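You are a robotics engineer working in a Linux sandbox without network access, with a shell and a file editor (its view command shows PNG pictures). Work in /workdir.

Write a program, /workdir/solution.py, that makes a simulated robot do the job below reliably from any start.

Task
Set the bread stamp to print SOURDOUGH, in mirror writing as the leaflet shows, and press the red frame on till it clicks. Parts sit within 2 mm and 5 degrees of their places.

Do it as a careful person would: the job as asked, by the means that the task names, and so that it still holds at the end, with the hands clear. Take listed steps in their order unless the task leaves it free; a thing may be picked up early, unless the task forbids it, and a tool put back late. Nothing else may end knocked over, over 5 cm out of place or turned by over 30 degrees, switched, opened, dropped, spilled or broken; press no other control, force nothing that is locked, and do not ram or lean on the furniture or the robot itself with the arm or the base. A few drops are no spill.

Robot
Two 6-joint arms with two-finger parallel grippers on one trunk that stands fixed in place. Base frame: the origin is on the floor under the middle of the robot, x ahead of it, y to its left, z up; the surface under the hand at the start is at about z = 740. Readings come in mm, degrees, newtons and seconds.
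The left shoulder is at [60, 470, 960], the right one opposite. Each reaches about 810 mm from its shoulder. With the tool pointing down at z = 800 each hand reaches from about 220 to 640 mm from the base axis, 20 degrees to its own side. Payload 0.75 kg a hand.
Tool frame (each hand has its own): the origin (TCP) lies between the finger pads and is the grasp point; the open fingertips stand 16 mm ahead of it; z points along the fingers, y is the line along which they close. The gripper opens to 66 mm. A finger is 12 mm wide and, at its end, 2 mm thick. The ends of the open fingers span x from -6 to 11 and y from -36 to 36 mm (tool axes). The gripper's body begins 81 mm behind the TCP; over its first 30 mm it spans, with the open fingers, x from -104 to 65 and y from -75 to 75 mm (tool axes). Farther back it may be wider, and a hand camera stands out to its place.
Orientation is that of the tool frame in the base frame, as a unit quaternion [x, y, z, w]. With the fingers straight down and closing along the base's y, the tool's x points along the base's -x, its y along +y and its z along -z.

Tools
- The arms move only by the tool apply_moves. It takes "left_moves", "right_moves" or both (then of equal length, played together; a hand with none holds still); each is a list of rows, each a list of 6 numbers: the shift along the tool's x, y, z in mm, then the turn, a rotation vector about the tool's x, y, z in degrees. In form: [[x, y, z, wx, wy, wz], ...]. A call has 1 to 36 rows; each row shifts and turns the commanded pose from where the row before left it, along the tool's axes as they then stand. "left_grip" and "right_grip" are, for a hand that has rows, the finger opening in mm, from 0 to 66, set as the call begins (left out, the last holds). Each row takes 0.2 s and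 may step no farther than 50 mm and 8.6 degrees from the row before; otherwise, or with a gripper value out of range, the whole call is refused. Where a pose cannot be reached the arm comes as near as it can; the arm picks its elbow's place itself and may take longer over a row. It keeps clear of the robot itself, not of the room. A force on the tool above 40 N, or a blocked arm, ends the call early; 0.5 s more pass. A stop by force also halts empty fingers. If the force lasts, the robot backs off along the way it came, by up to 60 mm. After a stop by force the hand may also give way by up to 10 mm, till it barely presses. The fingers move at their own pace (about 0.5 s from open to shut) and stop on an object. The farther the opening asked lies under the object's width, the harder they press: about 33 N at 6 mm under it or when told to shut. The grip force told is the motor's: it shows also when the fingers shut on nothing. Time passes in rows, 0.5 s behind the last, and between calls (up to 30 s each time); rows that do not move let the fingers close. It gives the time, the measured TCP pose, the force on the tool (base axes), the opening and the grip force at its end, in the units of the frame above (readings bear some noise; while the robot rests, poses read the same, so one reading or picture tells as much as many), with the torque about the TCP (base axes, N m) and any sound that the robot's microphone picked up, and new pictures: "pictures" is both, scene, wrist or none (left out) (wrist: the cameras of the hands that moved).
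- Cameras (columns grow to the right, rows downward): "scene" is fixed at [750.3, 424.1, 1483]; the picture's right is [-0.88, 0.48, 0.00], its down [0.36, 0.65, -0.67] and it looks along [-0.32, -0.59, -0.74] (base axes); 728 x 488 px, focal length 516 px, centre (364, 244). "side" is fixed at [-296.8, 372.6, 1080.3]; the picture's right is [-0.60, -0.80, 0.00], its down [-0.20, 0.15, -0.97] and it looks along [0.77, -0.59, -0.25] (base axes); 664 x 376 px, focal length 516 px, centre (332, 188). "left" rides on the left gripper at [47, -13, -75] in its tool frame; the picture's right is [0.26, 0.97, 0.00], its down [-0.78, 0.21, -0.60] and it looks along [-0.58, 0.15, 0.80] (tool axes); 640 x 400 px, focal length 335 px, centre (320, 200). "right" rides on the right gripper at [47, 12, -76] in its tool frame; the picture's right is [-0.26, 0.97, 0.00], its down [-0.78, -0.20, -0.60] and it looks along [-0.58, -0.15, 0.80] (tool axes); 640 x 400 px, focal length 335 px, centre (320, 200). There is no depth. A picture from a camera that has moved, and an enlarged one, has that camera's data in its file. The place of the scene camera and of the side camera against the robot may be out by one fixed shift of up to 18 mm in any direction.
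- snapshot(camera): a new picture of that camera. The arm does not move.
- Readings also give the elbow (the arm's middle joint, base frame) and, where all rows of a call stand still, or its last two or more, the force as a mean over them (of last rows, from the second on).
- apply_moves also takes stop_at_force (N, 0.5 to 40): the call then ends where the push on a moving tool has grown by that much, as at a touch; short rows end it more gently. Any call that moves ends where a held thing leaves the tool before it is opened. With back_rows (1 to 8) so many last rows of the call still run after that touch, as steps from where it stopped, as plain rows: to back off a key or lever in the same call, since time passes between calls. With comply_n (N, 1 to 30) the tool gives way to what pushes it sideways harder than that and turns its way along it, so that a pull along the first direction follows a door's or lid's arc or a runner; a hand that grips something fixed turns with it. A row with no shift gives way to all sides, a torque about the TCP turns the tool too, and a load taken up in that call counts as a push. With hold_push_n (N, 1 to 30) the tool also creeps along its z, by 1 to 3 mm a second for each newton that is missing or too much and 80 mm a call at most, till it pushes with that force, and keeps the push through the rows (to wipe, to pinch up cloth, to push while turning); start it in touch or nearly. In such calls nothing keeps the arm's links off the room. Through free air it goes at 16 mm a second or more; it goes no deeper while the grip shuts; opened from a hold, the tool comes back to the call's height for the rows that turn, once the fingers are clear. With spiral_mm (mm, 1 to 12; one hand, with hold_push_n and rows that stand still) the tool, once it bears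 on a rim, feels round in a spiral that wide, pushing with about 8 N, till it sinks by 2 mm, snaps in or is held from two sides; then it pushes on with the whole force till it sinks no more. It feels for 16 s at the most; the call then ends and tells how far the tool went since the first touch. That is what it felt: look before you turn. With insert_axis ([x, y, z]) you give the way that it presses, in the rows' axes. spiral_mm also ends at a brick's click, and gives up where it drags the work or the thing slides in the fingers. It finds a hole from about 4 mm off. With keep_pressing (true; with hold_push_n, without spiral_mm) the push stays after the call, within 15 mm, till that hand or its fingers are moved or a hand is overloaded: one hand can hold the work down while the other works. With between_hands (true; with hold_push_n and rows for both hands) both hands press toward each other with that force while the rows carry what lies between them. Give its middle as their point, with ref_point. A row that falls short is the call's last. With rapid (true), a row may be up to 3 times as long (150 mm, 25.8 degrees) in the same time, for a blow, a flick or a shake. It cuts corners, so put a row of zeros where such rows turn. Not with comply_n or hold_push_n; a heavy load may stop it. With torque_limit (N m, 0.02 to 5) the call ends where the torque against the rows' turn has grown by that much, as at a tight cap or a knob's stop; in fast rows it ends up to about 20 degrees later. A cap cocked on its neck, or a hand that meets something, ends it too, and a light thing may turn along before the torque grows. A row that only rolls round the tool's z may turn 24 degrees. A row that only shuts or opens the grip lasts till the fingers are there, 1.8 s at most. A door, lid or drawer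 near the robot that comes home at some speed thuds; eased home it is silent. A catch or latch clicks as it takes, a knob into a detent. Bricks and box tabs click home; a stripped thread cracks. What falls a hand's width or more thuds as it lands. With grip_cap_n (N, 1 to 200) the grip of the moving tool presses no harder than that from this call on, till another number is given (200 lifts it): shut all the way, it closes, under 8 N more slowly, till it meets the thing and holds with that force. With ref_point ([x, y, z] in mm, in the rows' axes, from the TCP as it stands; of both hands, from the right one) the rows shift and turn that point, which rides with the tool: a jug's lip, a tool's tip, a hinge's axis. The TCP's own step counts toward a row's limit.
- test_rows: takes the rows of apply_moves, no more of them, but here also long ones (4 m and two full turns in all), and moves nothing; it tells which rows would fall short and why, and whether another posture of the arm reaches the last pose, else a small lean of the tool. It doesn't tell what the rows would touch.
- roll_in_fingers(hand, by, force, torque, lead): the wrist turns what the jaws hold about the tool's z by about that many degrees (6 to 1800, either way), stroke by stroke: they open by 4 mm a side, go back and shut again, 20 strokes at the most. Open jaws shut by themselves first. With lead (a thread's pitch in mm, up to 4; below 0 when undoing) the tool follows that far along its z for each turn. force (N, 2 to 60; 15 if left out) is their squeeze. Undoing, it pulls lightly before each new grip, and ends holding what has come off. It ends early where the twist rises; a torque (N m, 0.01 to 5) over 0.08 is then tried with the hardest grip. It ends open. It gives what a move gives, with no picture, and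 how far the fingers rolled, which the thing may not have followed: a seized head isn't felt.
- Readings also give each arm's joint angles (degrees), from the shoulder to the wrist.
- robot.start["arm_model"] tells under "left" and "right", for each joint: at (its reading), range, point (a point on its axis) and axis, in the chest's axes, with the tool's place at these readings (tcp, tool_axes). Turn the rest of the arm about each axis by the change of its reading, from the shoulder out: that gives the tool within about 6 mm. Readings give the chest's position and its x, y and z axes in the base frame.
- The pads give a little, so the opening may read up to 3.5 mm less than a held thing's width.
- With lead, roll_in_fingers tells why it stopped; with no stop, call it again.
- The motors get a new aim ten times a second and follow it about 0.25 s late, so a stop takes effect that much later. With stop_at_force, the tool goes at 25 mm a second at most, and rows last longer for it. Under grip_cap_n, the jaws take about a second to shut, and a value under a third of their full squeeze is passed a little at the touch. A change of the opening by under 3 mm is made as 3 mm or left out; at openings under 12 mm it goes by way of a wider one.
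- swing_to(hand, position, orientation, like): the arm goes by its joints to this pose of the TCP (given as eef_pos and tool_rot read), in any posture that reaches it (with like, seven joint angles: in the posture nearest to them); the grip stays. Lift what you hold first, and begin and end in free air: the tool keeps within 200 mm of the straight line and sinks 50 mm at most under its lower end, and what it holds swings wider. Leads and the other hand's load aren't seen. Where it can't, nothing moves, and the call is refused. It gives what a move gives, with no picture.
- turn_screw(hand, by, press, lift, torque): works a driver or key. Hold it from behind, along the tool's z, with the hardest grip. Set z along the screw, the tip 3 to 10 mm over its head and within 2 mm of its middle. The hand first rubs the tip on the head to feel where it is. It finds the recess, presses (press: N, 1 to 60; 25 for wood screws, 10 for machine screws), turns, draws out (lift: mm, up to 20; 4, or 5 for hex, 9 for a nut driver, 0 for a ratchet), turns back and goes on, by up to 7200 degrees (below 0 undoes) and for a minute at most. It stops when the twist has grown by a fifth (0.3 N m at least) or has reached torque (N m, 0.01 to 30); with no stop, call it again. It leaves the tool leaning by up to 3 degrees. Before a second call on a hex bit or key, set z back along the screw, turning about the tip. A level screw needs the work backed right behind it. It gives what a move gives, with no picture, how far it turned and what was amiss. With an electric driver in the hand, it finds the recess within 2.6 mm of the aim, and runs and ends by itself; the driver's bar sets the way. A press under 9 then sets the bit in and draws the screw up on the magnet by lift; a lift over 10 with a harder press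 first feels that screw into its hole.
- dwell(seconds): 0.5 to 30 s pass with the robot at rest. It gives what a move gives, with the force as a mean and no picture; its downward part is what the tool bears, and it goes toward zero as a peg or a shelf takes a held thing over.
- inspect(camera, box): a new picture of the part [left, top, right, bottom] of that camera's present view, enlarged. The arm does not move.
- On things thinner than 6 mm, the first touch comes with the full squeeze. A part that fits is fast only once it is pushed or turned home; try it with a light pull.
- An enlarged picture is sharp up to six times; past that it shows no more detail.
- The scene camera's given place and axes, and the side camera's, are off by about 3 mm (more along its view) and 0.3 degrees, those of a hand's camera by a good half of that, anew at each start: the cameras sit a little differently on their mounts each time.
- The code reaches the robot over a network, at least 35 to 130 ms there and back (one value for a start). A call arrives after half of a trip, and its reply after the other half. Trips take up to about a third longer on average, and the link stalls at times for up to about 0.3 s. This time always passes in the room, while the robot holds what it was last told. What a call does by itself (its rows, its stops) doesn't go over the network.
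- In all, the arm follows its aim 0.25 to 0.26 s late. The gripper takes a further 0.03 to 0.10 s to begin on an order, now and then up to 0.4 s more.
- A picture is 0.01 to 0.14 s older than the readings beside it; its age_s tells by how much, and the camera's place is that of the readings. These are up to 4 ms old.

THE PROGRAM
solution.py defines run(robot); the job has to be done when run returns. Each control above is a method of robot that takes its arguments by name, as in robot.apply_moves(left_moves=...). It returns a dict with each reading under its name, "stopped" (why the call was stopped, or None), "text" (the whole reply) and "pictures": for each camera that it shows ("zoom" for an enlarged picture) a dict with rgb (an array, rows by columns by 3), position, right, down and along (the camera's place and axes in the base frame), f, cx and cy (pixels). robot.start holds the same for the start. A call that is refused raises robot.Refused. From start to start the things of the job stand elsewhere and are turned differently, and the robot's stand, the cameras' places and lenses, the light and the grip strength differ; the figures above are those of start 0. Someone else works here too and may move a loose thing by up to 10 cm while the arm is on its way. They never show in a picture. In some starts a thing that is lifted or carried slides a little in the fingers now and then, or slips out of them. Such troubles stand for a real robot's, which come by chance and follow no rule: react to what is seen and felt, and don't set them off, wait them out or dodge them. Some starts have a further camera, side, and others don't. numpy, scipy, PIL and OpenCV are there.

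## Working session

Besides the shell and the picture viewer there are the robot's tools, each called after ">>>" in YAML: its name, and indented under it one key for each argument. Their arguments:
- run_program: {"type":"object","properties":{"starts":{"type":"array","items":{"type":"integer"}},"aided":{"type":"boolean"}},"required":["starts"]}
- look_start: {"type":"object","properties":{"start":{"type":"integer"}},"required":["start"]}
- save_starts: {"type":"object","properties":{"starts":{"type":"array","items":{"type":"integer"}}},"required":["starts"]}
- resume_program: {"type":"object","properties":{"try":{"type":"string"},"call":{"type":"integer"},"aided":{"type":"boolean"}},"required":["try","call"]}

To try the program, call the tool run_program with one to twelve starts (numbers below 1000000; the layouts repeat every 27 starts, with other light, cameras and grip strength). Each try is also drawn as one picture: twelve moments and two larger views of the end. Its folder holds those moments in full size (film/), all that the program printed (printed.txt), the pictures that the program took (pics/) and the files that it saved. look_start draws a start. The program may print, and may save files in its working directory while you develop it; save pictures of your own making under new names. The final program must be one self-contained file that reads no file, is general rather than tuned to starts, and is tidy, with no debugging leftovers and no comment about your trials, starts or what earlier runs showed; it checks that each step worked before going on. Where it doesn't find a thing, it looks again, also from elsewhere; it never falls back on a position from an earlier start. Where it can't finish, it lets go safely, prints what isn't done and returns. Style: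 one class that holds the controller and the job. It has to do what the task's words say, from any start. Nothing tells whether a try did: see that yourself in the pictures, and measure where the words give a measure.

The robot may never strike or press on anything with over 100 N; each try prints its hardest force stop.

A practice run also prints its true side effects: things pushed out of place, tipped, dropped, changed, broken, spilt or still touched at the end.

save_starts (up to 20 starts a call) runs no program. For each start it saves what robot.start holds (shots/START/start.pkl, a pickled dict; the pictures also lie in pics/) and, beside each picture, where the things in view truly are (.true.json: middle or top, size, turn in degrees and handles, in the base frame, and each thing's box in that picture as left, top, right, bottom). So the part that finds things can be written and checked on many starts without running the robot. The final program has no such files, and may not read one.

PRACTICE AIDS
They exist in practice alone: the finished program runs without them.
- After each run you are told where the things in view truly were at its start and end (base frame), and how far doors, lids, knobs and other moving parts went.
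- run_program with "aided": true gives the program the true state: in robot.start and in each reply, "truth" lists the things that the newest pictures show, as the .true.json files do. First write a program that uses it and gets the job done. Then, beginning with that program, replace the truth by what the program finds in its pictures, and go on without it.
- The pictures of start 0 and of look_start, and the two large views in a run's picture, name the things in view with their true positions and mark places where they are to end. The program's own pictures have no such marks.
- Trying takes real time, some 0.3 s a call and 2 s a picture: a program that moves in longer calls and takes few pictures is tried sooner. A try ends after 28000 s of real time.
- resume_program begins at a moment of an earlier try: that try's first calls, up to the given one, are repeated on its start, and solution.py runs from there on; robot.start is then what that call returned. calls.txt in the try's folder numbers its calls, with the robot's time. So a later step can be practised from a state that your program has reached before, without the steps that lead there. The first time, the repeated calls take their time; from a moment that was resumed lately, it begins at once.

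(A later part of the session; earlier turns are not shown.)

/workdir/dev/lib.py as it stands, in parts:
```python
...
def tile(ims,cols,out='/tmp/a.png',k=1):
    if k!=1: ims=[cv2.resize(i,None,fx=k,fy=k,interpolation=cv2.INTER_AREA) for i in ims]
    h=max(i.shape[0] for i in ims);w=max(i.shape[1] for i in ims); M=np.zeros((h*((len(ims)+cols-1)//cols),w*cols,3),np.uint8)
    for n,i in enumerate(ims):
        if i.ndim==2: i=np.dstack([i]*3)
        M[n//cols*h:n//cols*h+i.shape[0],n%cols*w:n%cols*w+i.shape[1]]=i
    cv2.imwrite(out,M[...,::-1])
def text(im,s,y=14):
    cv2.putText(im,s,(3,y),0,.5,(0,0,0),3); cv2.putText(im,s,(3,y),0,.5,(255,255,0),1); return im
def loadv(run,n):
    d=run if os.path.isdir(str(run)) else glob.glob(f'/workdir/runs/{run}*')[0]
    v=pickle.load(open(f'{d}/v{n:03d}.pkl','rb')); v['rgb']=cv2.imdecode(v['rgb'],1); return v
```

```bash
cd /workdir && cat src/g_plan.py && cat dev/mk.sh dev/dbg.py dev/e6.py dev/lib.py dev/lay.py
```

```text
# ---------------------------------------------------------------- grasps and room for the hand

PAD = 11.0                          # the middle of the pads' hold, along the tool's z
HOVER = 55.0
RELAY_COST = 0.7
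PLATFORM_X, PLATFORM_Z = 190.0, 836.0       # the robot's own deck


def grasp_pose(lowest, spin, tilt, along=0.0):
    """A tool pose in a part's frame, with the fingertips' lowest corner at a given height."""
    height = lowest + 6 * np.cos(np.radians(tilt)) + 5.5 * abs(np.sin(np.radians(tilt)))
    return shift(along, 0, height) @ turn(z=spin) @ DOWN @ turn(y=tilt) @ shift(z=-PAD)


def grasp_set(lowest, spins, tilts, places=(0.0,), worst=30.0):
    """Grasps with how unwelcome each is: leaning, askew or off the middle."""
    choices = list(itertools.product(spins, tilts, places))
    costs = [0.5 * (tilt / worst) ** 2 + (wrap(spin, 90) / 25) ** 2 + (place / 90) ** 2 for spin, tilt, place in choices]
    return np.array([grasp_pose(lowest, *choice) for choice in choices]), np.array(costs)


ASKEW = [quarter + off for quarter in range(0, 360, 90) for off in (-24, -12, 0, 12, 24)]
# For each kind of part: the grasps that it can be fitted with, and those that will do to move it.
GRASPS = {
    "letter": (grasp_set(11.5, (0, 180), range(-30, 31, 5)), grasp_set(11.5, ASKEW, range(-49, 50, 7))),
    "frame": (grasp_set(2.5, (0, 180), range(-30, 31, 5), range(-30, 31, 15)),
              grasp_set(2.5, (0, 180), range(-42, 43, 7), range(-90, 91, 18))),
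}
BOXES = {
    "letter": [FOOT_BOX, box((-BODY[0], BODY[0]), (-BODY[1], BODY[1]), (0, GLYPH_TOP))],
    "block": [box((-BLOCK[0], BLOCK[0]), (-BLOCK[1], BLOCK[1]), (-BLOCK[2], 0)),
              box((-PIN[0] - 3, PIN[0] + 3), (-3, 3), (0, PIN[2]))],
    "frame": [box((-FRAME[0], FRAME[0]), (-FRAME[1], FRAME[1]), (0, FRAME[2]))],
}


def kind_of(part):
    return "letter" if part["name"] in GLYPHS else part["name"]


def shell(corners, step):
    """Points along all the lines between some corners."""
    lines = [np.linspace(a, b, int(norm(b - a) / step) + 2) for a, b in itertools.combinations(corners, 2)]
    return np.unique((np.vstack(lines) * 2 / step).round(), axis=0) * step / 2


GRIPPER_BODY = np.vstack([shell(box((-104, 65), (-75, 75), (-81, -81)), 16), shell(box((-104, 65), (-75, 75), (-170, -170)), 40),
                          shell(box((30, 65), (-32, 32), (-68, -68)), 16)])
FINGER_SHELL = np.vstack([shell(FINGER, 4), KNUCKLE])


def distance_to(points, parts):
    """How far each point is from the nearest of some parts."""
    nearest = np.full(points.shape[:-1], 200.0)
    for part in parts:
        local = carry(inv(part["pose"]), points)
        for corners in BOXES[kind_of(part)]:
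            beyond = np.maximum(corners.min(0) - local, local - corners.max(0))
            nearest = np.minimum(nearest, norm(np.maximum(beyond, 0)) + np.minimum(beyond.max(-1), 0))
    return nearest


def opening_for(part, grasp):
    """How wide to open for a grasp."""
    return min(66.0, np.ptp(BOXES[kind_of(part)][-1] @ grasp[:3, 1]) + 13)


def keep_out_heights(views, parts):
    """Heights over the table map that the hand must stay above, for all but the job's own parts.
    Whatever is not bare table is taken to rise steeply from its edge, as the leaflet does."""
    seen = np.array([bare_table(view) for view in views])
    points = table_grid(5.0)
    bare = (seen > 0).any(0)
    unknown = ~bare & (distance_to(points, parts) > 24) & (points[..., 0] > 262)
    unknown &= (seen < 0).any(0) | (points[..., 0] > 640)
    unknown = ndimage.binary_opening(unknown, np.ones((4, 4)))
    heights = np.where(ndimage.binary_dilation(unknown), 22 + 2.2 * CELL * ndimage.distance_transform_edt(unknown), 0)
    wall = ((seen < 0).any(0) & ~bare).sum(0) > 2 * bare.sum(0) + 5
    heights[:, :max(np.flatnonzero(wall[:40]), default=15) + 1] = 1000
    return TABLE_Z + heights


def same_letter(one, other):
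    """Whether two sightings from different places are of the same letter."""
    apart = norm(one["pose"][:2, 3] - other["pose"][:2, 3])
    turned = abs(wrap(heading(one["pose"]) - heading(other["pose"]), 180 if one["name"] in SYMMETRIC else 360))
    return apart < 8 or (one["name"] == other["name"] and apart < 45 and turned < 14)
cd /workdir; cat src/*.py dev/dbg.py dev/$1.py > solution.py; python3 -c "import solution"

import pickle,time
np.set_printoptions(precision=2,suppress=True,linewidth=200)
class Dev(StampSetter):
    def __init__(s,robot):
        s.n=0; s.log=[]; s.calls=0
        super().__init__(robot)
    def view(s,hand,points=None):
        v=super().view(hand,points); s.n+=1; v['n']=s.n
        pickle.dump({**v,'rgb':cv2.imencode('.png',v['rgb'])[1],'tool':s.pose(hand),'read':s.reading(hand),'width':s.width(hand),'hand':hand},open(f'v{s.n:03d}.pkl','wb'))
        return v
    def follow(s,hand,path,grip=None,**o):
        sag=s.sag[hand].copy()
        q0=joint_angles(s.reading(hand),s.shoulder[hand]); a0=joint_angles(s.aim[hand],s.shoulder[hand])
        r=super().follow(hand,path,grip,**o)
        q=joint_angles(s.reading(hand),s.shoulder[hand]); a=joint_angles(s.aim[hand],s.shoulder[hand])
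        s.log.append((hand,s.state['t'],q0,a0,np.array(path),a,q,s.state[hand+'_contact_force'],r,s.width(hand),o.get('free',True),sag))
        e=s.reading(hand)[:3,3]-tool_pose(path[-1],s.shoulder[hand])[:3,3]
        print(f"   t={s.state['t']:.1f} {hand[0]} n={len(path)} err",e,'q',q-path[-1],'F',s.state[hand+'_contact_force'],s.state['stopped'] or '',s.state.get('sound',''))
        return r
    def debug(s,*a): print(f'      v{s.n}',*a)
    def take(s,hand,part,grasp):
        print('TAKE',hand,part['name'],part['pose'][:2,3].round(),round(heading(part['pose'])),'grasp',twist(grasp@DOWN).round(),'q',s.joints_for(hand,part['pose']@grasp).round(),'cpu',round(time.process_time(),1))
        super().take(hand,part,grasp); print('   width',s.width(hand))
    def sight_load(s,view):
        g=s.load['grip']; super().sight_load(view); d=twist(inv(g)@s.load['grip'])
        if np.abs(d).max()>.7: s.debug('load moved',d)
    def dump(s): pickle.dump(s.log,open('log.pkl','wb'))
def run(robot):
    s=Dev(robot); s.survey()
    print('t',s.state['t'],[(l['name'],l['pose'][:2,3].round(),round(heading(l['pose']))) for l in s.parts()])
    pickle.dump((s.overviews,s.letters,s.block,s.frame),open('ov.pkl','wb'))
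    n=0
    while len(s.seated)<9 and n<3:
        try: s.next_letter()
        except Mishap as e:
            print('MISHAP',e); n+=1
            if s.load: break
    print('seated',s.seated,'t',s.state['t']); s.dump()
    for i in range(25): print()
import glob,pickle,sys,json,time,os
for f in sorted(glob.glob('/workdir/src/[a-g]_*.py')): exec(compile(open(f).read(),f,'exec'))
np.set_printoptions(precision=2,suppress=True,linewidth=200)
def draw(view,pose,rows,im=None,k=1):
    if im is None: im=cv2.resize(view['rgb'],None,fx=k,fy=k,interpolation=cv2.INTER_CUBIC)
    a=project(view,carry(pose,rows[:,:3]-rows[:,3:6]))[0]*k-.5;b=project(view,carry(pose,rows[:,:3]+rows[:,3:6]))[0]*k-.5
    for i,(p,q) in enumerate(zip(a,b)):
        if np.abs(p).max()>5000: continue
        h=rows[i,10] if rows.shape[1]>10 else 1
        cv2.line(im,tuple((p*16).astype(int).tolist()),tuple((q*16).astype(int).tolist()),(0,255,0) if h>0.4 else (255,0,255),1,cv2.LINE_AA,4)
    return im
def tile(ims,cols,out='/tmp/a.png',k=1):
    if k!=1: ims=[cv2.resize(i,None,fx=k,fy=k,interpolation=cv2.INTER_AREA) for i in ims]
    h=max(i.shape[0] for i in ims);w=max(i.shape[1] for i in ims); M=np.zeros((h*((len(ims)+cols-1)//cols),w*cols,3),np.uint8)
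    for n,i in enumerate(ims):
        if i.ndim==2: i=np.dstack([i]*3)
        M[n//cols*h:n//cols*h+i.shape[0],n%cols*w:n%cols*w+i.shape[1]]=i
    cv2.imwrite(out,M[...,::-1])
def text(im,s,y=14):
    cv2.putText(im,s,(3,y),0,.5,(0,0,0),3); cv2.putText(im,s,(3,y),0,.5,(255,255,0),1); return im
def loadv(run,n):
    d=run if os.path.isdir(str(run)) else glob.glob(f'/workdir/runs/{run}*')[0]
    v=pickle.load(open(f'{d}/v{n:03d}.pkl','rb')); v['rgb']=cv2.imdecode(v['rgb'],1); return v
import json,pickle,glob,numpy as np
def things(s):
    out=[]
    for f in glob.glob(f'/workdir/shots/{s}/pics/*.true.json'):
        for t in json.load(open(f))['things']:
            if not any(t['name']==o['name'] and t.get('centre')==o.get('centre') for o in out): out.append(t)
    return out
if __name__=='__main__':
  for s in range(27):
    d=pickle.load(open(f'shots/{s}/start.pkl','rb'))
    T=things(s)
    print(s,list(d['pictures']),d['pictures']['scene']['position'],d['pictures']['scene']['f'],d['pictures']['scene']['rgb'].shape,d['pictures']['left']['f'],d['pictures']['left']['rgb'].shape,d['left_eef_pos'],d['right_eef_pos'],d['chest position'])
    print('   ',' '.join(f"{t['name'][7]}({t['centre'][0]:.0f},{t['centre'][1]:.0f},{t['yaw']:.0f})" for t in T if t['name'].startswith('letter')))
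    print('   ','; '.join(f"{t['name']} {t.get('centre')} {t.get('size')} {t.get('yaw')}" for t in T if not t['name'].startswith('letter')))
```

```bash
cd /workdir && cat src/h_class.py
```

```text
# ---------------------------------------------------------------- the controller and the job

class Mishap(Exception):
    """A step did not work; the job goes on from what can be seen afterwards."""


class StampSetter:
    def __init__(self, robot):
        self.robot = robot
        self.state = dict(robot.start)
        chest = shift(*self.state["chest position"])
        self.shoulder = {hand: carry(chest, robot.start["arm_model"][hand]["point"][1]) for hand in HANDS}
        self.aim = {hand: self.reading(hand) for hand in HANDS}
        self.adrift = set(HANDS)        # hands whose aim is only known roughly
        self.sag = {hand: SAG.copy() for hand in HANDS}
        self.busy = set(HANDS)          # hands that are over the work
        # What the pictures have shown of each hand's true lean and height against its readings.
        self.tip = {hand: np.eye(4) for hand in HANDS}
        self.rise = {hand: 0.0 for hand in HANDS}
        self.camera = {hand: moved_view(inv(self.reading(hand)), robot.start["pictures"][hand]) for hand in HANDS}
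        self.letters = []               # the loose ones
        self.block = self.frame = None
        self.seated = ""                # the letters in the block
        self.load = None                # the part in a hand
        self.last_seen = None           # where a part went missing
        self.keep_out = None
        self.overviews = []
        self.outlooks = [outlook for hand in HANDS for outlook in self.outlooks_of(hand)]

    # ------------------------------------------------------------ where the hands are

    def reading(self, hand):
        pose = shift(*self.state[hand + "_eef_pos"])
        pose[:3, :3] = Rotation.from_quat(self.state[hand + "_tool_rot"]).as_matrix()
        return pose

    def correction(self, hand, at):
        return shift(*at[:3, 3] + UP * self.rise[hand]) @ self.tip[hand] @ shift(*-at[:3, 3])

    def pose(self, hand):
        return self.correction(hand, self.reading(hand)) @ self.reading(hand)

    def width(self, hand):
        return self.state[hand + "_width"]

    def joints_for(self, hand, pose):
        """The joint angles at which the tool truly has this pose."""
        read = inv(self.tip[hand]) @ pose
        read[:3, 3] = pose[:3, 3] - UP * self.rise[hand]
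        return joint_angles(read, self.shoulder[hand])

    def level(self, hand, seen, height, trust=1.0):
        """Learn a hand's error from a part that truly lies level at this height above the table.
        Gives the change that this makes to all that the hand sees from here."""
        tcp = self.pose(hand)[:3, 3]
        axis = np.cross(seen[:3, 2], UP)
        upright = turn(*axis / max(norm(axis), 1e-9) * lean(seen) * trust)
        change = shift(*tcp) @ upright @ shift(*-tcp)
        rise = (TABLE_Z + height - (change @ seen)[2, 3]) * trust
        self.tip[hand] = upright @ self.tip[hand]
        self.rise[hand] += rise
        return shift(z=rise) @ change

    # ------------------------------------------------------------ moving

    def play(self, hand, aims, grip=None, **options):
        """Send the motors' aim through these poses; tells whether it got to the end."""
        poses = [self.aim[hand]]
        for aim in aims:
            poses += between(poses[-1], aim)
        rows = [twist(inv(before) @ after).tolist() for before, after in zip(poses, poses[1:])]
        if grip is not None:
            options[hand + "_grip"] = float(grip)
        for first in range(0, len(rows), 36):
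            self.state.update(self.robot.apply_moves(**{hand + "_moves": rows[first:first + 36]}, **options))
            self.aim[hand] = poses[min(first + 36, len(rows))]
            if self.state["stopped"]:
                self.aim[hand] = self.reading(hand)
                self.adrift.add(hand)
                return False
        return True

    def anchor(self, hand):
        """Give the motors an aim that is known exactly; rows only ever change it."""
        aim = tool_pose(joint_angles(self.reading(hand), self.shoulder[hand]) - self.sag[hand], self.shoulder[hand])
        try:
            self.state.update(self.robot.swing_to(
                hand=hand, position=aim[:3, 3].tolist(), orientation=Rotation.from_matrix(aim[:3, :3]).as_quat().tolist(),
                like=list(self.state[hand + "_joint angles"])))
        except self.robot.Refused:
            return
        self.aim[hand] = aim
        self.adrift.discard(hand)

    def follow(self, hand, path, grip=None, free=True, **options):
        """Lead the joints along a path of angles, aiming ahead by what friction and weight hold back.
        Where the path ends in free air, what is left over corrects the next aim."""
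        before, aims = joint_angles(self.reading(hand), self.shoulder[hand]), []
        for angles in path:
            way = np.clip((angles - before) / 0.15, -1, 1)
            aims.append(tool_pose(angles - self.sag[hand] + way * FRICTION, self.shoulder[hand]))
            before = angles
        if not self.play(hand, aims, grip, **options):
            return False
        if free:
            self.sag[hand] += 0.6 * np.clip(joint_angles(self.reading(hand), self.shoulder[hand]) - before, -1, 1)
        return True

    def move(self, hand, *goals, step=40.0, grip=None, **options):
        """Take the tool through the goals in straight lines."""
        poses = [self.pose(hand)]
        for goal in goals:
            poses += between(poses[-1], goal, step, 7.0)
        return self.follow(hand, [self.joints_for(hand, pose) for pose in poses[1:]], grip, **options)

    def travel(self, hand, goal, grip=None):
        """Rise clear of the work, swing over by the joints and come down at the goal."""
        for other in self.busy - {hand}:
            self.park(other)
        self.busy.add(hand)
        if hand in self.adrift:
            self.anchor(hand)
        start = self.pose(hand)
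        ends = [shift(z=max(0.0, TRAVEL_Z - pose[2, 3])) @ pose for pose in (start, goal)]
        first, last = (self.joints_for(hand, pose) for pose in ends)
        path = [self.joints_for(hand, pose) for pose in between(start, ends[0], 35.0)]
        parts = np.linspace(0, 1, 121)
        poses = [tool_pose(first + (last - first) * part, self.shoulder[hand]) for part in parts]
        heights = np.linspace(poses[0][2, 3], poses[-1][2, 3], len(parts))
        poses = [shift(z=height - pose[2, 3]) @ pose for pose, height in zip(poses, heights)]
        latest = poses[0]
        for pose, following in zip(poses[1:], poses[2:]):
            gap = twist(inv(latest) @ following)
            if norm(gap[:3]) > 40 or norm(gap[3:]) > 7.5:
                path.append(joint_angles(pose, self.shoulder[hand]))
                latest = pose
        path.append(last)
        path += [self.joints_for(hand, pose) for pose in between(ends[1], goal, 25.0)]
        return self.follow(hand, path, grip)

    def park(self, hand):
        """Take a hand away to its own side."""
        others, self.busy = self.busy - {hand}, set()
        self.travel(hand, shift(*self.shoulder[hand] + (260, -0.1 * self.shoulder[hand][1], 60)) @ DOWN)
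        self.busy = others

    def set_grip(self, hand, opening, **options):
        return self.play(hand, [self.aim[hand]], opening, **options)

    # ------------------------------------------------------------ looking

    def view(self, hand, points=None):
        """A picture from a hand's camera, enlarged round the given points."""
        tool = self.pose(hand)
        if points is None:
            picture = self.robot.snapshot(camera=hand)["pictures"][hand]
        else:
            camera = moved_view(tool, self.camera[hand])
            area = zoom_box(camera, project(camera, points)[0])
            picture = self.robot.inspect(camera=hand, box=area)["pictures"]["zoom"]
        view = moved_view(self.correction(hand, self.reading(hand)), picture)
        shapes = finger_corners(FINGER, self.width(hand)) + finger_corners(KNUCKLE, self.width(hand))
        view["fingers"] = solids(tool, shapes, 1.5)
        view["clear"] = clear_mask(view, [carry(tool, corners) for corners in shapes])
        return view

    def outlooks_of(self, hand):
        """High poses from which a hand looks down on the table, each with the map of what it sees."""
        camera = dict(self.camera[hand])
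        camera["clear"] = clear_mask(camera, finger_corners(FINGER, 66) + finger_corners(KNUCKLE, 66), 20)
        points = table_grid(GLYPH_TOP, 4 * CELL)
        for x, y, angle in itertools.product(range(300, 561, 65), range(-480, 321, 80), range(0, 360, 30)):
            pose = shift(x, y, TABLE_Z + 240) @ turn(z=angle) @ DOWN @ turn(y=22)
            if strain(pose, self.shoulder[hand]) < 0.2:
                yield hand, pose, shows(moved_view(pose, camera), points, 45, 25)

    def search(self, satisfied, near=None, most=14):
        """Look over the table, first where it has not been seen, till what is sought has turned up."""
        points = table_grid(0.0, 4 * CELL)
        interest = np.where((points[..., 0] < 670) & (np.abs(points[..., 1] + 160) < 390), 1.0, 0.2)
        if near is not None:
            interest *= 0.002 + np.exp(-(norm(points[..., :2] - near[:2]) / 130) ** 4)
        whole = interest.sum()
        for _ in range(most):
            def worth(outlook):
                hand, pose, sees = outlook
                swing = np.abs(self.joints_for(hand, pose) - self.joints_for(hand, self.pose(hand))).max()
                return interest[sees].sum() / (1 + swing / 500 + 0.3 * (hand not in self.busy))

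            outlook = max(self.outlooks, key=worth)
            self.travel(outlook[0], outlook[1], grip=66)
            self.scan(outlook[0])
            interest[outlook[2]] *= 0.05
            if satisfied(1 - interest.sum() / whole):
                return True
        return False

    def scan(self, hand):
        """Take in the letters that a hand sees from where it is."""
        view = self.view(hand)
        bare = ndimage.uniform_filter((bare_table(view) >= 0).astype(float), 17)
        guesses = [glyph_matches(view, shift(*spot), 4)[0] for spot in dark_spots(view) if map_values(bare, spot) > 0.4]
        change, fresh = np.eye(4), []
        for likeness, _, guess in sorted(guesses, key=lambda match: -match[0]):
            guess = change @ guess
            if likeness < 0.68:
                break
            found = read_letter(self.view(hand, carry(guess, GLYPH_BOX * 2)), guess, 4)
            if found and lean(found[1]) < 12:
                step = self.level(hand, found[1], 0.0, 1 / (len(fresh) + 1))
                change = step @ change
                fresh = [{"name": name, "pose": step @ pose}
                         for name, pose in [(each["name"], each["pose"]) for each in fresh] + [found]]
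        for letter in fresh:
            self.letters = [other for other in self.letters if not same_letter(letter, other)]
        self.letters += [{"name": letter["name"], "pose": flat(letter["pose"])} for letter in fresh]
        self.overviews.append(moved_view(change, view))

    def find_slab(self, name, views):
        """The block or the frame in some pictures, or None."""
        edges = (lambda eye: stamp_edges(eye, self.seated)) if name == "block" else frame_edges
        corners = BOXES[name][0] * (1, 1, 0)
        for guess in slab_guesses(views, name):
            view = max(views, key=lambda each: shows(each, carry(guess, shell(corners, 10))).sum())
            guess = min(slab_guesses([view], name), key=lambda pose: norm(pose[:3, 3] - guess[:3, 3]), default=guess)
            pose, score, _ = fit_part([view], edges, guess, doubt=(10, 3), reaches=(9, 3, 1.5))
            if score > 0.45:
                return {"name": name, "pose": flat(pose, BLOCK[2] * (name == "block"))}
        return None

    def survey(self):
        def satisfied(covered):
            names = "".join(letter["name"] for letter in self.letters)
            if covered < 0.85 or any(names.count(name) < WORD.count(name) for name in WORD):
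                return False
            self.block = self.block or self.find_slab("block", self.overviews)
            self.frame = self.frame or self.find_slab("frame", self.overviews)
            return self.block and self.frame

        self.search(satisfied)
        self.keep_out = keep_out_heights(self.overviews, self.parts())

    # ------------------------------------------------------------ planning

    def parts(self, *but):
        """All known parts that are not in a hand, without the given ones."""
        seated = [{"name": name, "pose": self.block["pose"] @ pocket_pose(index)} for index, name in enumerate(self.seated)]
        return [part for part in self.letters + seated + [self.block, self.frame]
                if part and not any(part is other for other in but)]

    def crowding(self, tool, opening, parts, fingertips=True):
        """How tight a place is for the hand; endless where it would touch something."""
        fingers = np.vstack(finger_corners(FINGER_SHELL[fingertips | (FINGER_SHELL[:, 2] < -15)], opening))
        fingers, body = carry(tool, fingers), carry(tool, GRIPPER_BODY)
        floors = [map_values(self.keep_out, points) for points in (fingers, body)]
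        floors[1] = np.where(body[:, 0] < PLATFORM_X, PLATFORM_Z, floors[1])
        room = min(distance_to(fingers, parts).min(), np.where(floors[0] > TABLE_Z, fingers[:, 2] - floors[0], 99).min(),
                   0.4 * distance_to(body, parts).min(), 0.4 * (body[:, 2] - floors[1]).min())
        return 2 * max(0.0, 1 - room / 10) ** 2 if room > 1.5 else np.inf

    def reach_costs(self, hand, poses, grasps):
        """The strain of taking parts at these poses with these grasps, from above."""
        tools = np.asarray(poses)[:, None] @ grasps
        return np.maximum(strain(tools, self.shoulder[hand]), strain(shift(z=HOVER) @ tools, self.shoulder[hand]))

    def plan(self, part, grasps, places, place_costs, fitting):
        """The best hand, grasp and place to take a part to, as (cost, hand, grasp, place)."""
        grasps, grasp_costs = grasps
        others = self.parts(part)
        takings = [(cost, hand, grasp) for hand in HANDS
                   for cost, grasp in zip(self.reach_costs(hand, [part["pose"]], grasps)[0] + grasp_costs, grasps)]
        best = np.inf, None, None, None
        for cost, hand, grasp in sorted(takings, key=lambda taking: taking[0]):
            if cost + min(place_costs, default=np.inf) >= best[0]:
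                break
            opening = opening_for(part, grasp)
            costs = cost + self.reach_costs(hand, places, grasp[None])[:, 0] + place_costs
            if costs.min() < best[0]:
                costs += self.crowding(part["pose"] @ grasp, opening, others)
            for k in np.argsort(costs)[:12]:
                if costs[k] < best[0]:
                    costs[k] += self.crowding(places[k] @ grasp, opening, others, not fitting)
                if costs[k] < best[0]:
                    best = costs[k], hand, grasp, places[k]
        return best

    def free_places(self, part):
        """Poses on bare table with room all round a part."""
        spots = table_grid(0.0, 6 * CELL).reshape(-1, 3)
        spots = spots[(spots[:, 0] > 285) & (spots[:, 0] < 600) & (np.abs(spots[:, 1] + 130) < 400)]
        places = np.array([shift(*spot) @ turn(z=angle) for spot in spots for angle in range(0, 360, 30)])
        outline = shell(BOXES[kind_of(part)][0] * (1, 1, 0), 24 if kind_of(part) == "letter" else 40)
        points = outline @ np.swapaxes(places[:, :3, :3], 1, 2) + places[:, None, :3, 3]
        taken = CELL * ndimage.distance_transform_edt(self.keep_out == TABLE_Z)
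        room = np.minimum(distance_to(points, self.parts(part)), map_values(taken, points)).min(1)
        room = np.minimum(room, points[..., 0].min(1) - 245)
        return places[room > 28], 0.5 * np.clip(1 - room[room > 28] / 60, 0, 1)

    def plan_relay(self, part, goals):
        """A move to a free place from which a part can be fitted with ease."""
        (grasps, grasp_costs), any_grasps = GRASPS[kind_of(part)]
        places, costs = self.free_places(part)
        onward = np.min([self.reach_costs(hand, places, grasps) + self.reach_costs(hand, goals, grasps).min(0) + grasp_costs
                         for hand in HANDS], axis=(0, 2))
        costs = costs + onward + norm(places[:, :2, 3] - goals[0][:2, 3]) / 1500
        good = costs < costs.min(initial=np.inf) + 1.0
        return self.plan(part, any_grasps, places[good], costs[good], False)

    def bring(self, parts, goals, fit):
        """Fit one of these parts at one of the goals, or first move it to where that can be done."""
        plans = [(self.plan(part, GRASPS[kind_of(part)][0], goals, np.zeros(len(goals)), True), part, fit) for part in parts]
        if min(plan[0][0] for plan in plans) > RELAY_COST:
            for part in parts:
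                cost, *move = self.plan_relay(part, goals)
                plans.append(((cost + RELAY_COST, *move), part, self.put_down))
        (cost, hand, grasp, place), part, finish = min(plans, key=lambda plan: plan[0][0])
        if hand is None:
            raise Mishap(f"no way found to take the {kind_of(part)}")
        self.take(hand, part, grasp)
        finish(hand, place)

    # ------------------------------------------------------------ taking and leaving

    def sight(self, hand, part, span):
        """Look closely at a part on the table and bring its pose up to date."""
        guess = part["pose"]
        view = self.view(hand, carry(guess, box((-14 - span, 14 + span), (-14 - span, 14 + span), (0, GLYPH_TOP))))
        found = read_letter(view, guess, span, part["name"])
        if not found or lean(found[1]) > 12:
            self.letters = [other for other in self.letters if other is not part]
            self.last_seen = guess[:3, 3]
            raise Mishap(f"the {part['name']} is not where it was")
        pose = flat(self.level(hand, found[1], 0.0) @ found[1])
        if part["name"] in SYMMETRIC and abs(wrap(heading(pose) - heading(guess))) > 90:
            pose = pose @ turn(z=180)
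        part["pose"] = pose
        if abs(wrap(heading(pose) - heading(guess))) > 15:
            raise Mishap(f"the {part['name']} has been turned")

    def take(self, hand, part, grasp):
        self.travel(hand, shift(z=HOVER) @ part["pose"] @ grasp, opening_for(part, grasp))
        self.sight(hand, part, 24)
        self.move(hand, shift(z=22) @ part["pose"] @ grasp, step=15)
        self.sight(hand, part, 6)
        goal = part["pose"] @ grasp
        self.move(hand, shift(z=14) @ goal, goal, step=6)
        for _ in range(2):
            if (np.abs(goal[:3, :3].T @ (self.pose(hand) - goal)[:3, 3]) > (2.0, 2.0, 1.5)).any():
                self.move(hand, goal)
        self.set_grip(hand, 0)
        self.letters = [other for other in self.letters if other is not part]
        self.last_seen = part["pose"][:3, 3]
        self.load = {"name": part["name"], "hand": hand, "grip": inv(self.pose(hand)) @ part["pose"]}
        self.load["grip"][1, 3] = 0.0
        self.move(hand, shift(z=30) @ self.pose(hand), step=10)
        self.check_load()

    def load_pose(self):
        return self.pose(self.load["hand"]) @ self.load["grip"]

    def check_load(self):
        if self.width(self.load["hand"]) < 10:
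            name, self.load = self.load["name"], None
            raise Mishap(f"the {name} is not in the fingers")

    def sight_load(self, view):
        """Bring up to date how the carried letter sits in the fingers."""
        guess, name = self.load_pose(), self.load["name"]
        pose, score = fit_letter(view, name, guess)
        if score < 0.65:
            found = read_letter(view, guess, 9, name)
            if not found:
                raise Mishap(f"the {name} cannot be made out in the fingers")
            pose = found[1] @ turn(z=180 * (name in SYMMETRIC and found[1][:3, 0] @ guess[:3, 0] < 0))
        self.load["grip"] = inv(self.pose(self.load["hand"])) @ pose

    def let_go(self, hand, opening):
        """Take the push off, open, and draw the fingers up and away."""
        self.move(hand, self.pose(hand), free=False)
        self.set_grip(hand, opening)
        self.load = None
        self.move(hand, shift(z=HOVER) @ self.pose(hand), step=12)

    def put_down(self, hand, place):
        part = {"name": self.load["name"], "pose": place}
        self.travel(hand, shift(z=35) @ place @ inv(self.load["grip"]))
        self.check_load()
        self.sight_load(self.view(hand, carry(self.load_pose(), GLYPH_BOX * 2)))
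        goal = place @ inv(self.load["grip"])
        self.move(hand, shift(z=10) @ goal, step=12)
        self.move(hand, shift(z=-6) @ goal, step=4, free=False)
        self.let_go(hand, self.width(hand) + 14)
        self.letters.append(part)

    # ------------------------------------------------------------ the letters

    def sight_block(self, hand, view, index, rough):
        """Bring the block's pose up to date from a close picture round one pocket."""
        blockers = solids(self.load_pose(), BOXES[kind_of(self.load)], 1.5) if self.load else []

        def fit(pose, reaches, doubt):
            return fit_part([view], lambda eye: stamp_edges(eye, self.seated), pose, (pocket_x(index), 0, 0), doubt,
                            reaches, blockers)

        def evidence(result):
            return (result[2][:, 10] - 0.45).sum()

        result = fit(self.block["pose"], (11, 4, 1.5, 0.8), (12, 4)) if rough else fit(self.block["pose"], (2.5, 1, 0.6), (3, 1))
        if rough:
            shifted = [fit(result[0] @ shift(k * PITCH), (1.5, 0.8), (2, 1)) for k in (-2, -1, 1, 2)]
            self.debug("pitch", [round(evidence(r)) for r in shifted], round(evidence(result)), round(result[1], 2))
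            result = max([result] + shifted, key=evidence)
        if result[1] < 0.5 or len(result[2]) < 30:
            raise Mishap("the block is not where it was")
        self.block["pose"] = flat(self.level(hand, result[0], BLOCK[2]) @ result[0], BLOCK[2])

    def set_letter(self, hand, goal):
        """Lower the carried letter into the next pocket, looking and correcting on the way."""
        index = len(self.seated)
        seat = inv(self.block["pose"]) @ goal

        def tool_at(height):
            return self.block["pose"] @ shift(z=POCKET_DEPTH + height) @ seat @ inv(self.load["grip"])

        def look(rough=False):
            self.check_load()
            around = np.vstack([carry(self.load_pose(), GLYPH_BOX * 1.4),
                                carry(self.block["pose"] @ seat, box((-35, 35), (-30, 30), (8, 8)))])
            view = self.view(hand, None if rough else around)
            self.sight_load(view)
            self.sight_block(hand, view, index, rough)
            off = twist(inv(self.block["pose"] @ seat) @ self.load_pose())
            self.debug("off", off - (0, 0, POCKET_DEPTH, 0, 0, 0))
            return off

        self.travel(hand, tool_at(55))
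        look(rough=True)
        self.move(hand, tool_at(28), step=12)
        look()
        self.move(hand, tool_at(6), step=6)
        for _ in range(14):
            off = look()
            height, miss = off[2] - POCKET_DEPTH, np.abs(off[:2]).max() + 0.2 * abs(off[5])
            if off[2] < 1.2:
                break
            if height < -1.5 or (miss < 0.9 and 0.8 < height < 7):
                self.move(hand, tool_at(min(height, 2.5)), tool_at(-POCKET_DEPTH - 4), step=2.5, free=False)
            else:
                self.move(hand, tool_at(3), step=6, free=height > 0.8)
        else:
            raise Mishap(f"the {self.load['name']} would not go into its pocket")
        self.let_go(hand, 32)
        self.seated += WORD[index]

    def next_letter(self):
        name = WORD[len(self.seated)]

        def loose():
            return [letter for letter in self.letters if letter["name"] == name]

        if not loose() and not self.search(lambda covered: loose(), self.last_seen):
            raise Mishap(f"no {name} can be found")
        goal = self.block["pose"] @ pocket_pose(len(self.seated))
        self.bring(loose(), [goal, goal @ turn(z=180)][:1 + (name in SYMMETRIC)], self.set_letter)
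```

View /workdir/start0/pics/000_scene.png

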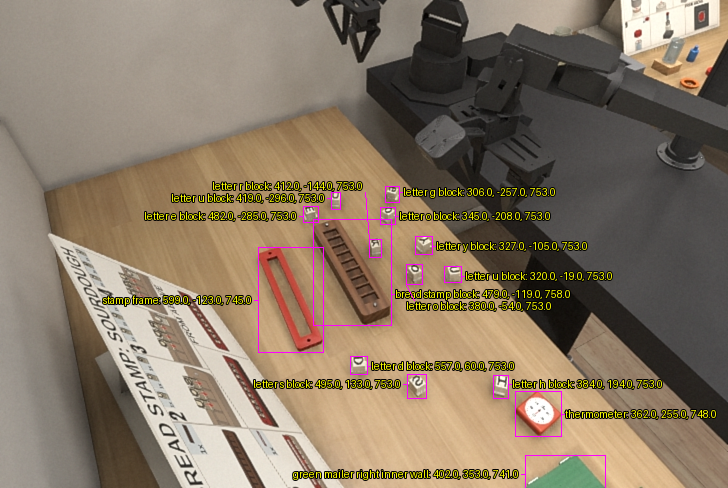

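```bash
cd /workdir && ls runs/013_start0 | head -50; cat runs/013_start0/printed.txt | cut -c1-220 | head -120
```

```text
calls.txt
film
film.png
log.pkl
ov.pkl
pics
printed.txt
solution.py
v001.pkl
v002.pkl
v003.pkl
v004.pkl
v005.pkl
v006.pkl
v007.pkl
v008.pkl
v009.pkl
v010.pkl
v011.pkl
v012.pkl
v013.pkl
v014.pkl
v015.pkl
v016.pkl
v017.pkl
v018.pkl
v019.pkl
v020.pkl
v021.pkl
v022.pkl
v023.pkl
v024.pkl
v025.pkl
v026.pkl
v027.pkl
v028.pkl
v029.pkl
v030.pkl
v031.pkl
v032.pkl
v033.pkl
v034.pkl
v035.pkl
v036.pkl
v037.pkl
v038.pkl
v039.pkl
v040.pkl
v041.pkl
v042.pkl
   t=4.9 l n=13 err [-0.5  -1.72  3.2 ] q [-0.38 -0.9   0.19 -0.01 -0.45 -0.61] F [5.9, -2.5, 3.7]  
   t=7.8 r n=7 err [-0.4 -2.9  4.2] q [-0.24 -0.98  0.54 -0.15 -0.18 -0.21] F [-9.3, -5.9, -2.2]  
   t=14.2 r n=15 err [-1.   1.3 -1.6] q [ 0.08  0.33 -0.29  0.26  0.16  0.26] F [-2.1, -4.6, -1.0]  
   t=22.0 r n=25 err [ 1.6   1.1  -4.07] q [ 0.15  0.87 -0.69 -0.13  0.18 -0.19] F [9.2, 2.8, 1.4]  
   t=26.6 r n=8 err [-2.6   2.78  3.42] q [ 0.59 -1.23  0.43  0.11 -0.32  0.76] F [2.2, 1.5, 2.6]  
   t=29.4 l n=11 err [ 0.   3.2 -2.7] q [ 0.43 -0.14  0.79 -0.22 -0.4   0.09] F [-7.6, 4.1, -2.0]  
   t=35.9 l n=11 err [ 3.3  -1.52  2.65] q [-0.19  0.36 -0.83  0.01  0.09  0.63] F [6.8, -1.3, 2.2]  
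   t=39.8 r n=16 err [ 1.   -0.6   1.22] q [-0.24 -0.14 -0.15  0.05 -0.12 -0.18] F [-0.6, 1.3, 1.5]  
   t=45.3 r n=11 err [-1.9  -3.7  -1.83] q [-0.24 -0.25  0.68  0.02  0.14 -0.15] F [-9.0, -6.4, -3.3]  
   t=52.3 r n=15 err [ 0.   -1.6  -3.62] q [-0.21  0.24  0.29  0.1  -0.24 -0.39] F [-13.4, -1.1, -3.1]  
t 52.3 [('H', array([386., 197.]), 133), ('D', array([554.,  57.]), -116), ('S', array([496., 131.]), 4), ('U', array([ 409., -296.]), 150), ('G', array([ 297., -256.]), -141), ('U', array([313., -31.]), 72), ('E', array
TAKE left S [496. 131.] 4 grasp [-0.  0. 28.  0. -0.  0.] q [-38.  65.  48.   1.  67. -43.] cpu 22.6
   t=59.5 r n=11 err [ 3.2  -0.92  2.68] q [-0.15  0.07 -0.59 -0.2  -0.12 -0.11] F [5.4, 0.8, 2.8]  
   t=63.2 l n=14 err [-2.38  2.26 -3.35] q [-0.09 -0.03  0.74  0.34 -0.09  0.01] F [0.9, -0.6, 2.7]  
   t=65.0 l n=3 err [-0.71 -0.14 -2.8 ] q [-0.    0.53 -0.47 -0.17  0.42 -0.08] F [1.3, -1.5, 2.3]  
   t=66.6 l n=4 err [ 1.19 -0.94 -0.04] q [ 0.09  0.2  -0.39 -0.26  0.    0.27] F [1.8, -0.9, 3.4]  
   t=69.0 l n=3 err [-1.5  1.3 -1.1] q [-0.01  0.03  0.17  0.04  0.29 -0.02] F [1.8, -2.1, -5.2]  
   width 17.8
   t=72.0 l n=12 err [ 1.57 -0.22 -0.49] q [ 0.11  0.17 -0.23  0.04 -0.09 -0.17] F [1.2, -0.8, 3.7]  
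      v32 load moved [ 0.12  2.46 -0.2   0.3  -0.45 -0.23]
   t=73.5 l n=3 err [-0.08 -0.36 -0.5 ] q [-0.14  0.09 -0.07  0.33 -0.03 -0.32] F [1.3, -2.4, 2.4]  
   t=74.9 l n=4 err [ 0.42 -1.36  5.6 ] q [-0.15 -0.47 -0.24  0.3   0.48 -0.3 ] F [-3.6, 6.1, 9.7]  
   t=75.7 l n=1 err [ 0.2 -0.3  0.1] q [ 0.05 -0.01  0.   -0.14 -0.1   0.11] F [0.8, -2.0, 0.2]  
   t=78.6 l n=5 err [-0.4 -0.1 -1.2] q [ 0.04  0.16 -0.07 -0.24  0.04  0.12] F [-0.7, -0.5, -4.8]  
TAKE right S [372.  32.] 60 grasp [ -2.   0.  29.   0. -10.   0.] q [57. 66. 48.  3. 56. -4.] cpu 23.4
   t=82.1 l n=14 err [0.7  1.08 4.86] q [ 0.21 -0.66 -0.34  0.06  0.05 -0.25] F [7.0, -1.4, 2.5]  
   t=86.4 r n=18 err [-5.34 -1.25 -7.21] q [ 0.36  0.28  0.81  0.07 -0.25  0.12] F [0.2, 1.2, 3.1]  
   t=88.1 r n=2 err [-0.86 -1.47 -4.34] q [ 0.05  0.47 -0.13 -0.21  0.29  0.49] F [-2.2, -2.1, 3.0]  
   t=89.7 r n=4 err [-0.45  0.88 -2.14] q [ 0.08  0.52 -0.64 -0.01  0.39 -0.05] F [-4.1, -5.6, 3.7]  
   t=90.6 r n=1 err [ 1.05 -0.02 -0.34] q [-0.12  0.06 -0.03  0.12 -0.16 -0.08] F [6.8, 11.9, -5.6]  
   t=92.8 r n=3 err [1.  0.6 0.7] q [-0.01  0.34 -0.84 -0.17  0.71 -0.31] F [1.0, 0.2, -5.1]  
   width 17.8
   t=98.9 r n=27 err [2.1  1.36 1.7 ] q [-0.08 -0.03 -0.35  0.17 -0.19 -0.1 ] F [8.2, 5.9, -0.6]  
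      v35 load moved [-0.29  0.51 -0.13 -0.78  0.3  -0.48]
      v35 pitch [2, 6, 15, 15] 26 0.83
      v35 off [ 2.76  1.84 60.56 -0.62  0.12 -0.31]
   t=100.5 r n=3 err [-0.12 -0.57  0.47] q [-0.04 -0.18  0.24 -0.02 -0.15  0.05] F [0.5, 0.9, 2.7]  
      v36 off [ 0.01 -0.29 28.81  0.35 -0.22  0.3 ]
   t=102.2 r n=4 err [-0.57  1.21  1.5 ] q [ 0.13 -0.18  0.02  0.06  0.06 -0.09] F [-1.0, -0.3, 2.7]  
      v37 off [-1.05 -1.34  7.57  0.17  0.02  0.36]
   t=103.2 r n=1 err [-0.6  -0.42 -0.13] q [ 0.01 -0.08  0.18 -0.03 -0.04  0.02] F [-9.5, -6.9, 2.7]  
      v38 off [ 0.13 -0.15  2.89 -0.04  0.1  -0.02]
   t=105.4 r n=7 err [ 1.17 -0.37  9.99] q [-0.03 -1.07 -0.11 -0.18  0.88  0.05] F [-8.1, -3.7, 15.3]  
      v39 off [ 0.44  0.71 -1.33  0.47 -0.49 -0.05]
   t=106.6 r n=1 err [-0.03 -1.1   2.25] q [-0.11 -0.39  0.26  0.03  0.04  0.03] F [5.0, 4.1, -4.9]  
      v40 load moved [ 0.32  0.89  1.29  0.05 -0.02 -0.02]
      v40 off [ 1.01  0.51  5.89  0.09  0.   -0.3 ]
   t=107.6 r n=1 err [ 2.44 -0.12  2.49] q [-0.2  -0.37  0.11  0.05 -0.48  0.01] F [1.4, 0.6, 3.2]  
      v41 load moved [ 0.03 -0.83 -1.52 -0.19 -0.04  0.13]
      v41 off [-0.28  1.85  4.07  0.33  0.48 -0.  ]
   t=108.7 r n=1 err [-0.82 -1.11 -1.63] q [-0.03  0.08  0.23 -0.07 -0.07 -0.02] F [-6.1, -5.8, 1.2]  
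      v42 off [ 1.61 -0.97  1.72 -0.11 -0.25 -0.04]
   t=109.7 r n=1 err [-1.16  0.55  0.32] q [ 0.04  0.05 -0.15  0.25  0.4   0.1 ] F [-6.1, -3.9, -1.3]  
      v43 load moved [-0.36  0.73  0.04  0.13  0.13  0.05]
      v43 off [-0.56 -0.85  3.36 -0.21  0.12 -0.21]
   t=111.9 r n=7 err [ 0.08 -0.38  4.57] q [-0.01 -0.6   0.16 -0.07  0.28  0.02] F [-8.3, -6.0, 8.4]  
      v44 load moved [-1.38 -0.43  0.87 -0.46  1.72 -0.1 ]
      v44 off [-1.08 -0.17 -6.51 -0.31  1.8  -0.03]
   t=113.6 r n=4 err [0.28 0.91 5.1 ] q [-0.03 -0.64  0.08  0.28  0.18 -0.41] F [-4.7, -3.0, 11.4]  
      v45 load moved [ 0.92  0.13 -0.86  0.69 -0.78  0.27]
      v45 off [-0.43  0.5  -7.05  0.79 -0.3   0.48]
   t=114.6 r n=1 err [-0.1  0.3  0.2] q [ 0.03  0.   -0.05  0.02  0.06  0.18] F [1.3, 1.3, 0.4]  
   t=117.3 r n=5 err [-0.6 -0.8  0.3] q [-0.03 -0.13  0.19 -0.01  0.05  0.05] F [0.9, 0.0, -5.3]  
TAKE right O [ 342. -217.] 109 grasp [-0.  0. 28.  0. -0.  0.] q [ 40.  38. 103.   5.  39. -73.] cpu 25.4
   t=124.5 r n=33 err [-1.14 -0.73 -0.08] q [ 0.07 -0.33  0.58 -0.06 -0.55  0.14] F [0.1, 1.5, 4.0]  
   t=128.7 r n=3 err [ 2.28  0.19 -0.45] q [-0.23  0.19 -0.23  0.08 -0.2  -0.77] F [-5.4, -5.6, 3.1]  
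   t=130.5 r n=5 err [1.36 0.57 1.16] q [-0.05  0.02 -0.37 -0.08  0.38 -0.04] F [0.9, 0.9, 3.5]  
   t=132.8 r n=3 err [0.5 0.2 1.2] q [ 0.08 -0.17 -0.02 -0.28  0.02  0.27] F [0.7, 0.3, -6.0]  
   width 17.8
   t=140.1 r n=33 err [-3.95  0.31 -0.8 ] q [ 0.3  -0.12  0.39 -0.06  0.34 -0.03] F [-8.1, -5.6, -1.2]  
      v48 load moved [-0.56  0.62 -0.45 -1.06  0.23 -0.2 ]
      v48 pitch [-28, -13, 28, 28] 27 0.78
      v48 off [-19.71  -4.22  54.95  -2.24  -1.01  -0.3 ]
   t=141.7 r n=3 err [ 0.13 -0.89 -2.23] q [-0.17  0.23  0.05  0.21 -0.13  0.28] F [9.5, 7.0, -3.2]  
      v49 load moved [ 0.55  0.04  0.73  0.19 -0.23 -0.12]
      v49 off [ 0.49 -0.22 26.52  0.04 -0.21 -0.47]
   t=143.3 r n=4 err [ 1.35  1.23 12.72] q [ 0.05 -1.36 -0.24 -0.05  0.91  0.19] F [-10.1, -5.9, 19.6]  
      v50 load moved [ 0.14 -0.21  0.04 -0.44 -1.71  0.03]
      v50 off [-1.36  1.   19.03  0.26 -1.39  0.08]
   t=144.8 r n=3 err [ 5.72  7.14 14.54] q [ 0.21 -1.28 -0.71  0.49 -0.25 -0.27] F [-0.9, 1.3, 25.7]  
      v51 load moved [ 1.76 -0.52  1.54 -1.72 -5.76 -0.18]
      v51 off [-6.71  4.88 18.84  0.01 -4.26  0.11]
   t=146.6 r n=4 err [ 5.04  5.21 16.31] q [ 0.32 -1.63 -0.49 -0.28  0.06  0.61] F [-0.1, 1.3, 20.2]  
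      v52 load moved [ 1.13  0.26  0.19 -0.12 -1.98 -0.48]
      v52 off [-5.    4.75 19.44  1.37 -0.97 -0.39]
   t=148.1 r n=3 err [ 5.77  7.74 14.32] q [ 0.28 -0.93 -1.29  0.52  0.56 -0.03] F [-5.1, -0.6, 32.6]  
      v53 load moved [ 0.48 -0.66  2.49 -0.87 -4.83 -0.06]
MISHAP the block is not where it was
seated S t 148.1
```

```bash
cd /workdir && cat > /tmp/a.py <<'E'
exec(open('/workdir/dev/lib.py').read())
ims=[text(loadv('013_start0',n)['rgb'].copy(),str(n)) for n in (33,35,38,44,48,49)]
tile(ims,2)
E
python3 /tmp/a.py; cat runs/013_start0/calls.txt | head -70
```

```text
1 1.6 s swing_to
2 4.9 s apply_moves
3 5.8 s swing_to
4 7.8 s apply_moves
5 8.0 s snapshot
6 9.4 s inspect
7 9.7 s inspect
8 10.0 s inspect
9 14.2 s apply_moves
10 14.3 s snapshot
11 15.2 s inspect
12 15.5 s inspect
13 15.8 s inspect
14 16.0 s inspect
15 22.0 s apply_moves
16 22.1 s snapshot
17 23.8 s inspect
18 26.6 s apply_moves
19 29.4 s apply_moves
20 29.6 s snapshot
21 32.0 s inspect
22 32.2 s inspect
23 32.5 s inspect
24 35.9 s apply_moves
25 39.8 s apply_moves
26 39.9 s snapshot
27 41.2 s inspect
28 41.6 s inspect
29 41.9 s inspect
30 42.1 s inspect
31 45.3 s apply_moves
32 45.4 s snapshot
33 46.7 s inspect
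34 47.0 s inspect
35 47.3 s inspect
36 47.5 s inspect
37 47.8 s inspect
38 48.0 s inspect
39 48.3 s inspect
40 52.3 s apply_moves
41 52.4 s snapshot
42 59.5 s apply_moves
43 63.2 s apply_moves
44 63.3 s inspect
45 65.0 s apply_moves
46 65.1 s inspect
47 66.6 s apply_moves
48 67.7 s apply_moves
49 69.0 s apply_moves
50 72.0 s apply_moves
51 72.2 s inspect
52 73.5 s apply_moves
53 74.9 s apply_moves
54 75.7 s apply_moves
55 77.0 s apply_moves
56 78.6 s apply_moves
57 82.1 s apply_moves
58 86.4 s apply_moves
59 86.5 s inspect
60 88.1 s apply_moves
61 88.2 s inspect
62 89.7 s apply_moves
63 90.6 s apply_moves
64 91.6 s apply_moves
65 92.8 s apply_moves
66 98.9 s apply_moves
67 99.0 s snapshot
68 100.5 s apply_moves
69 100.6 s inspect
70 102.2 s apply_moves
```

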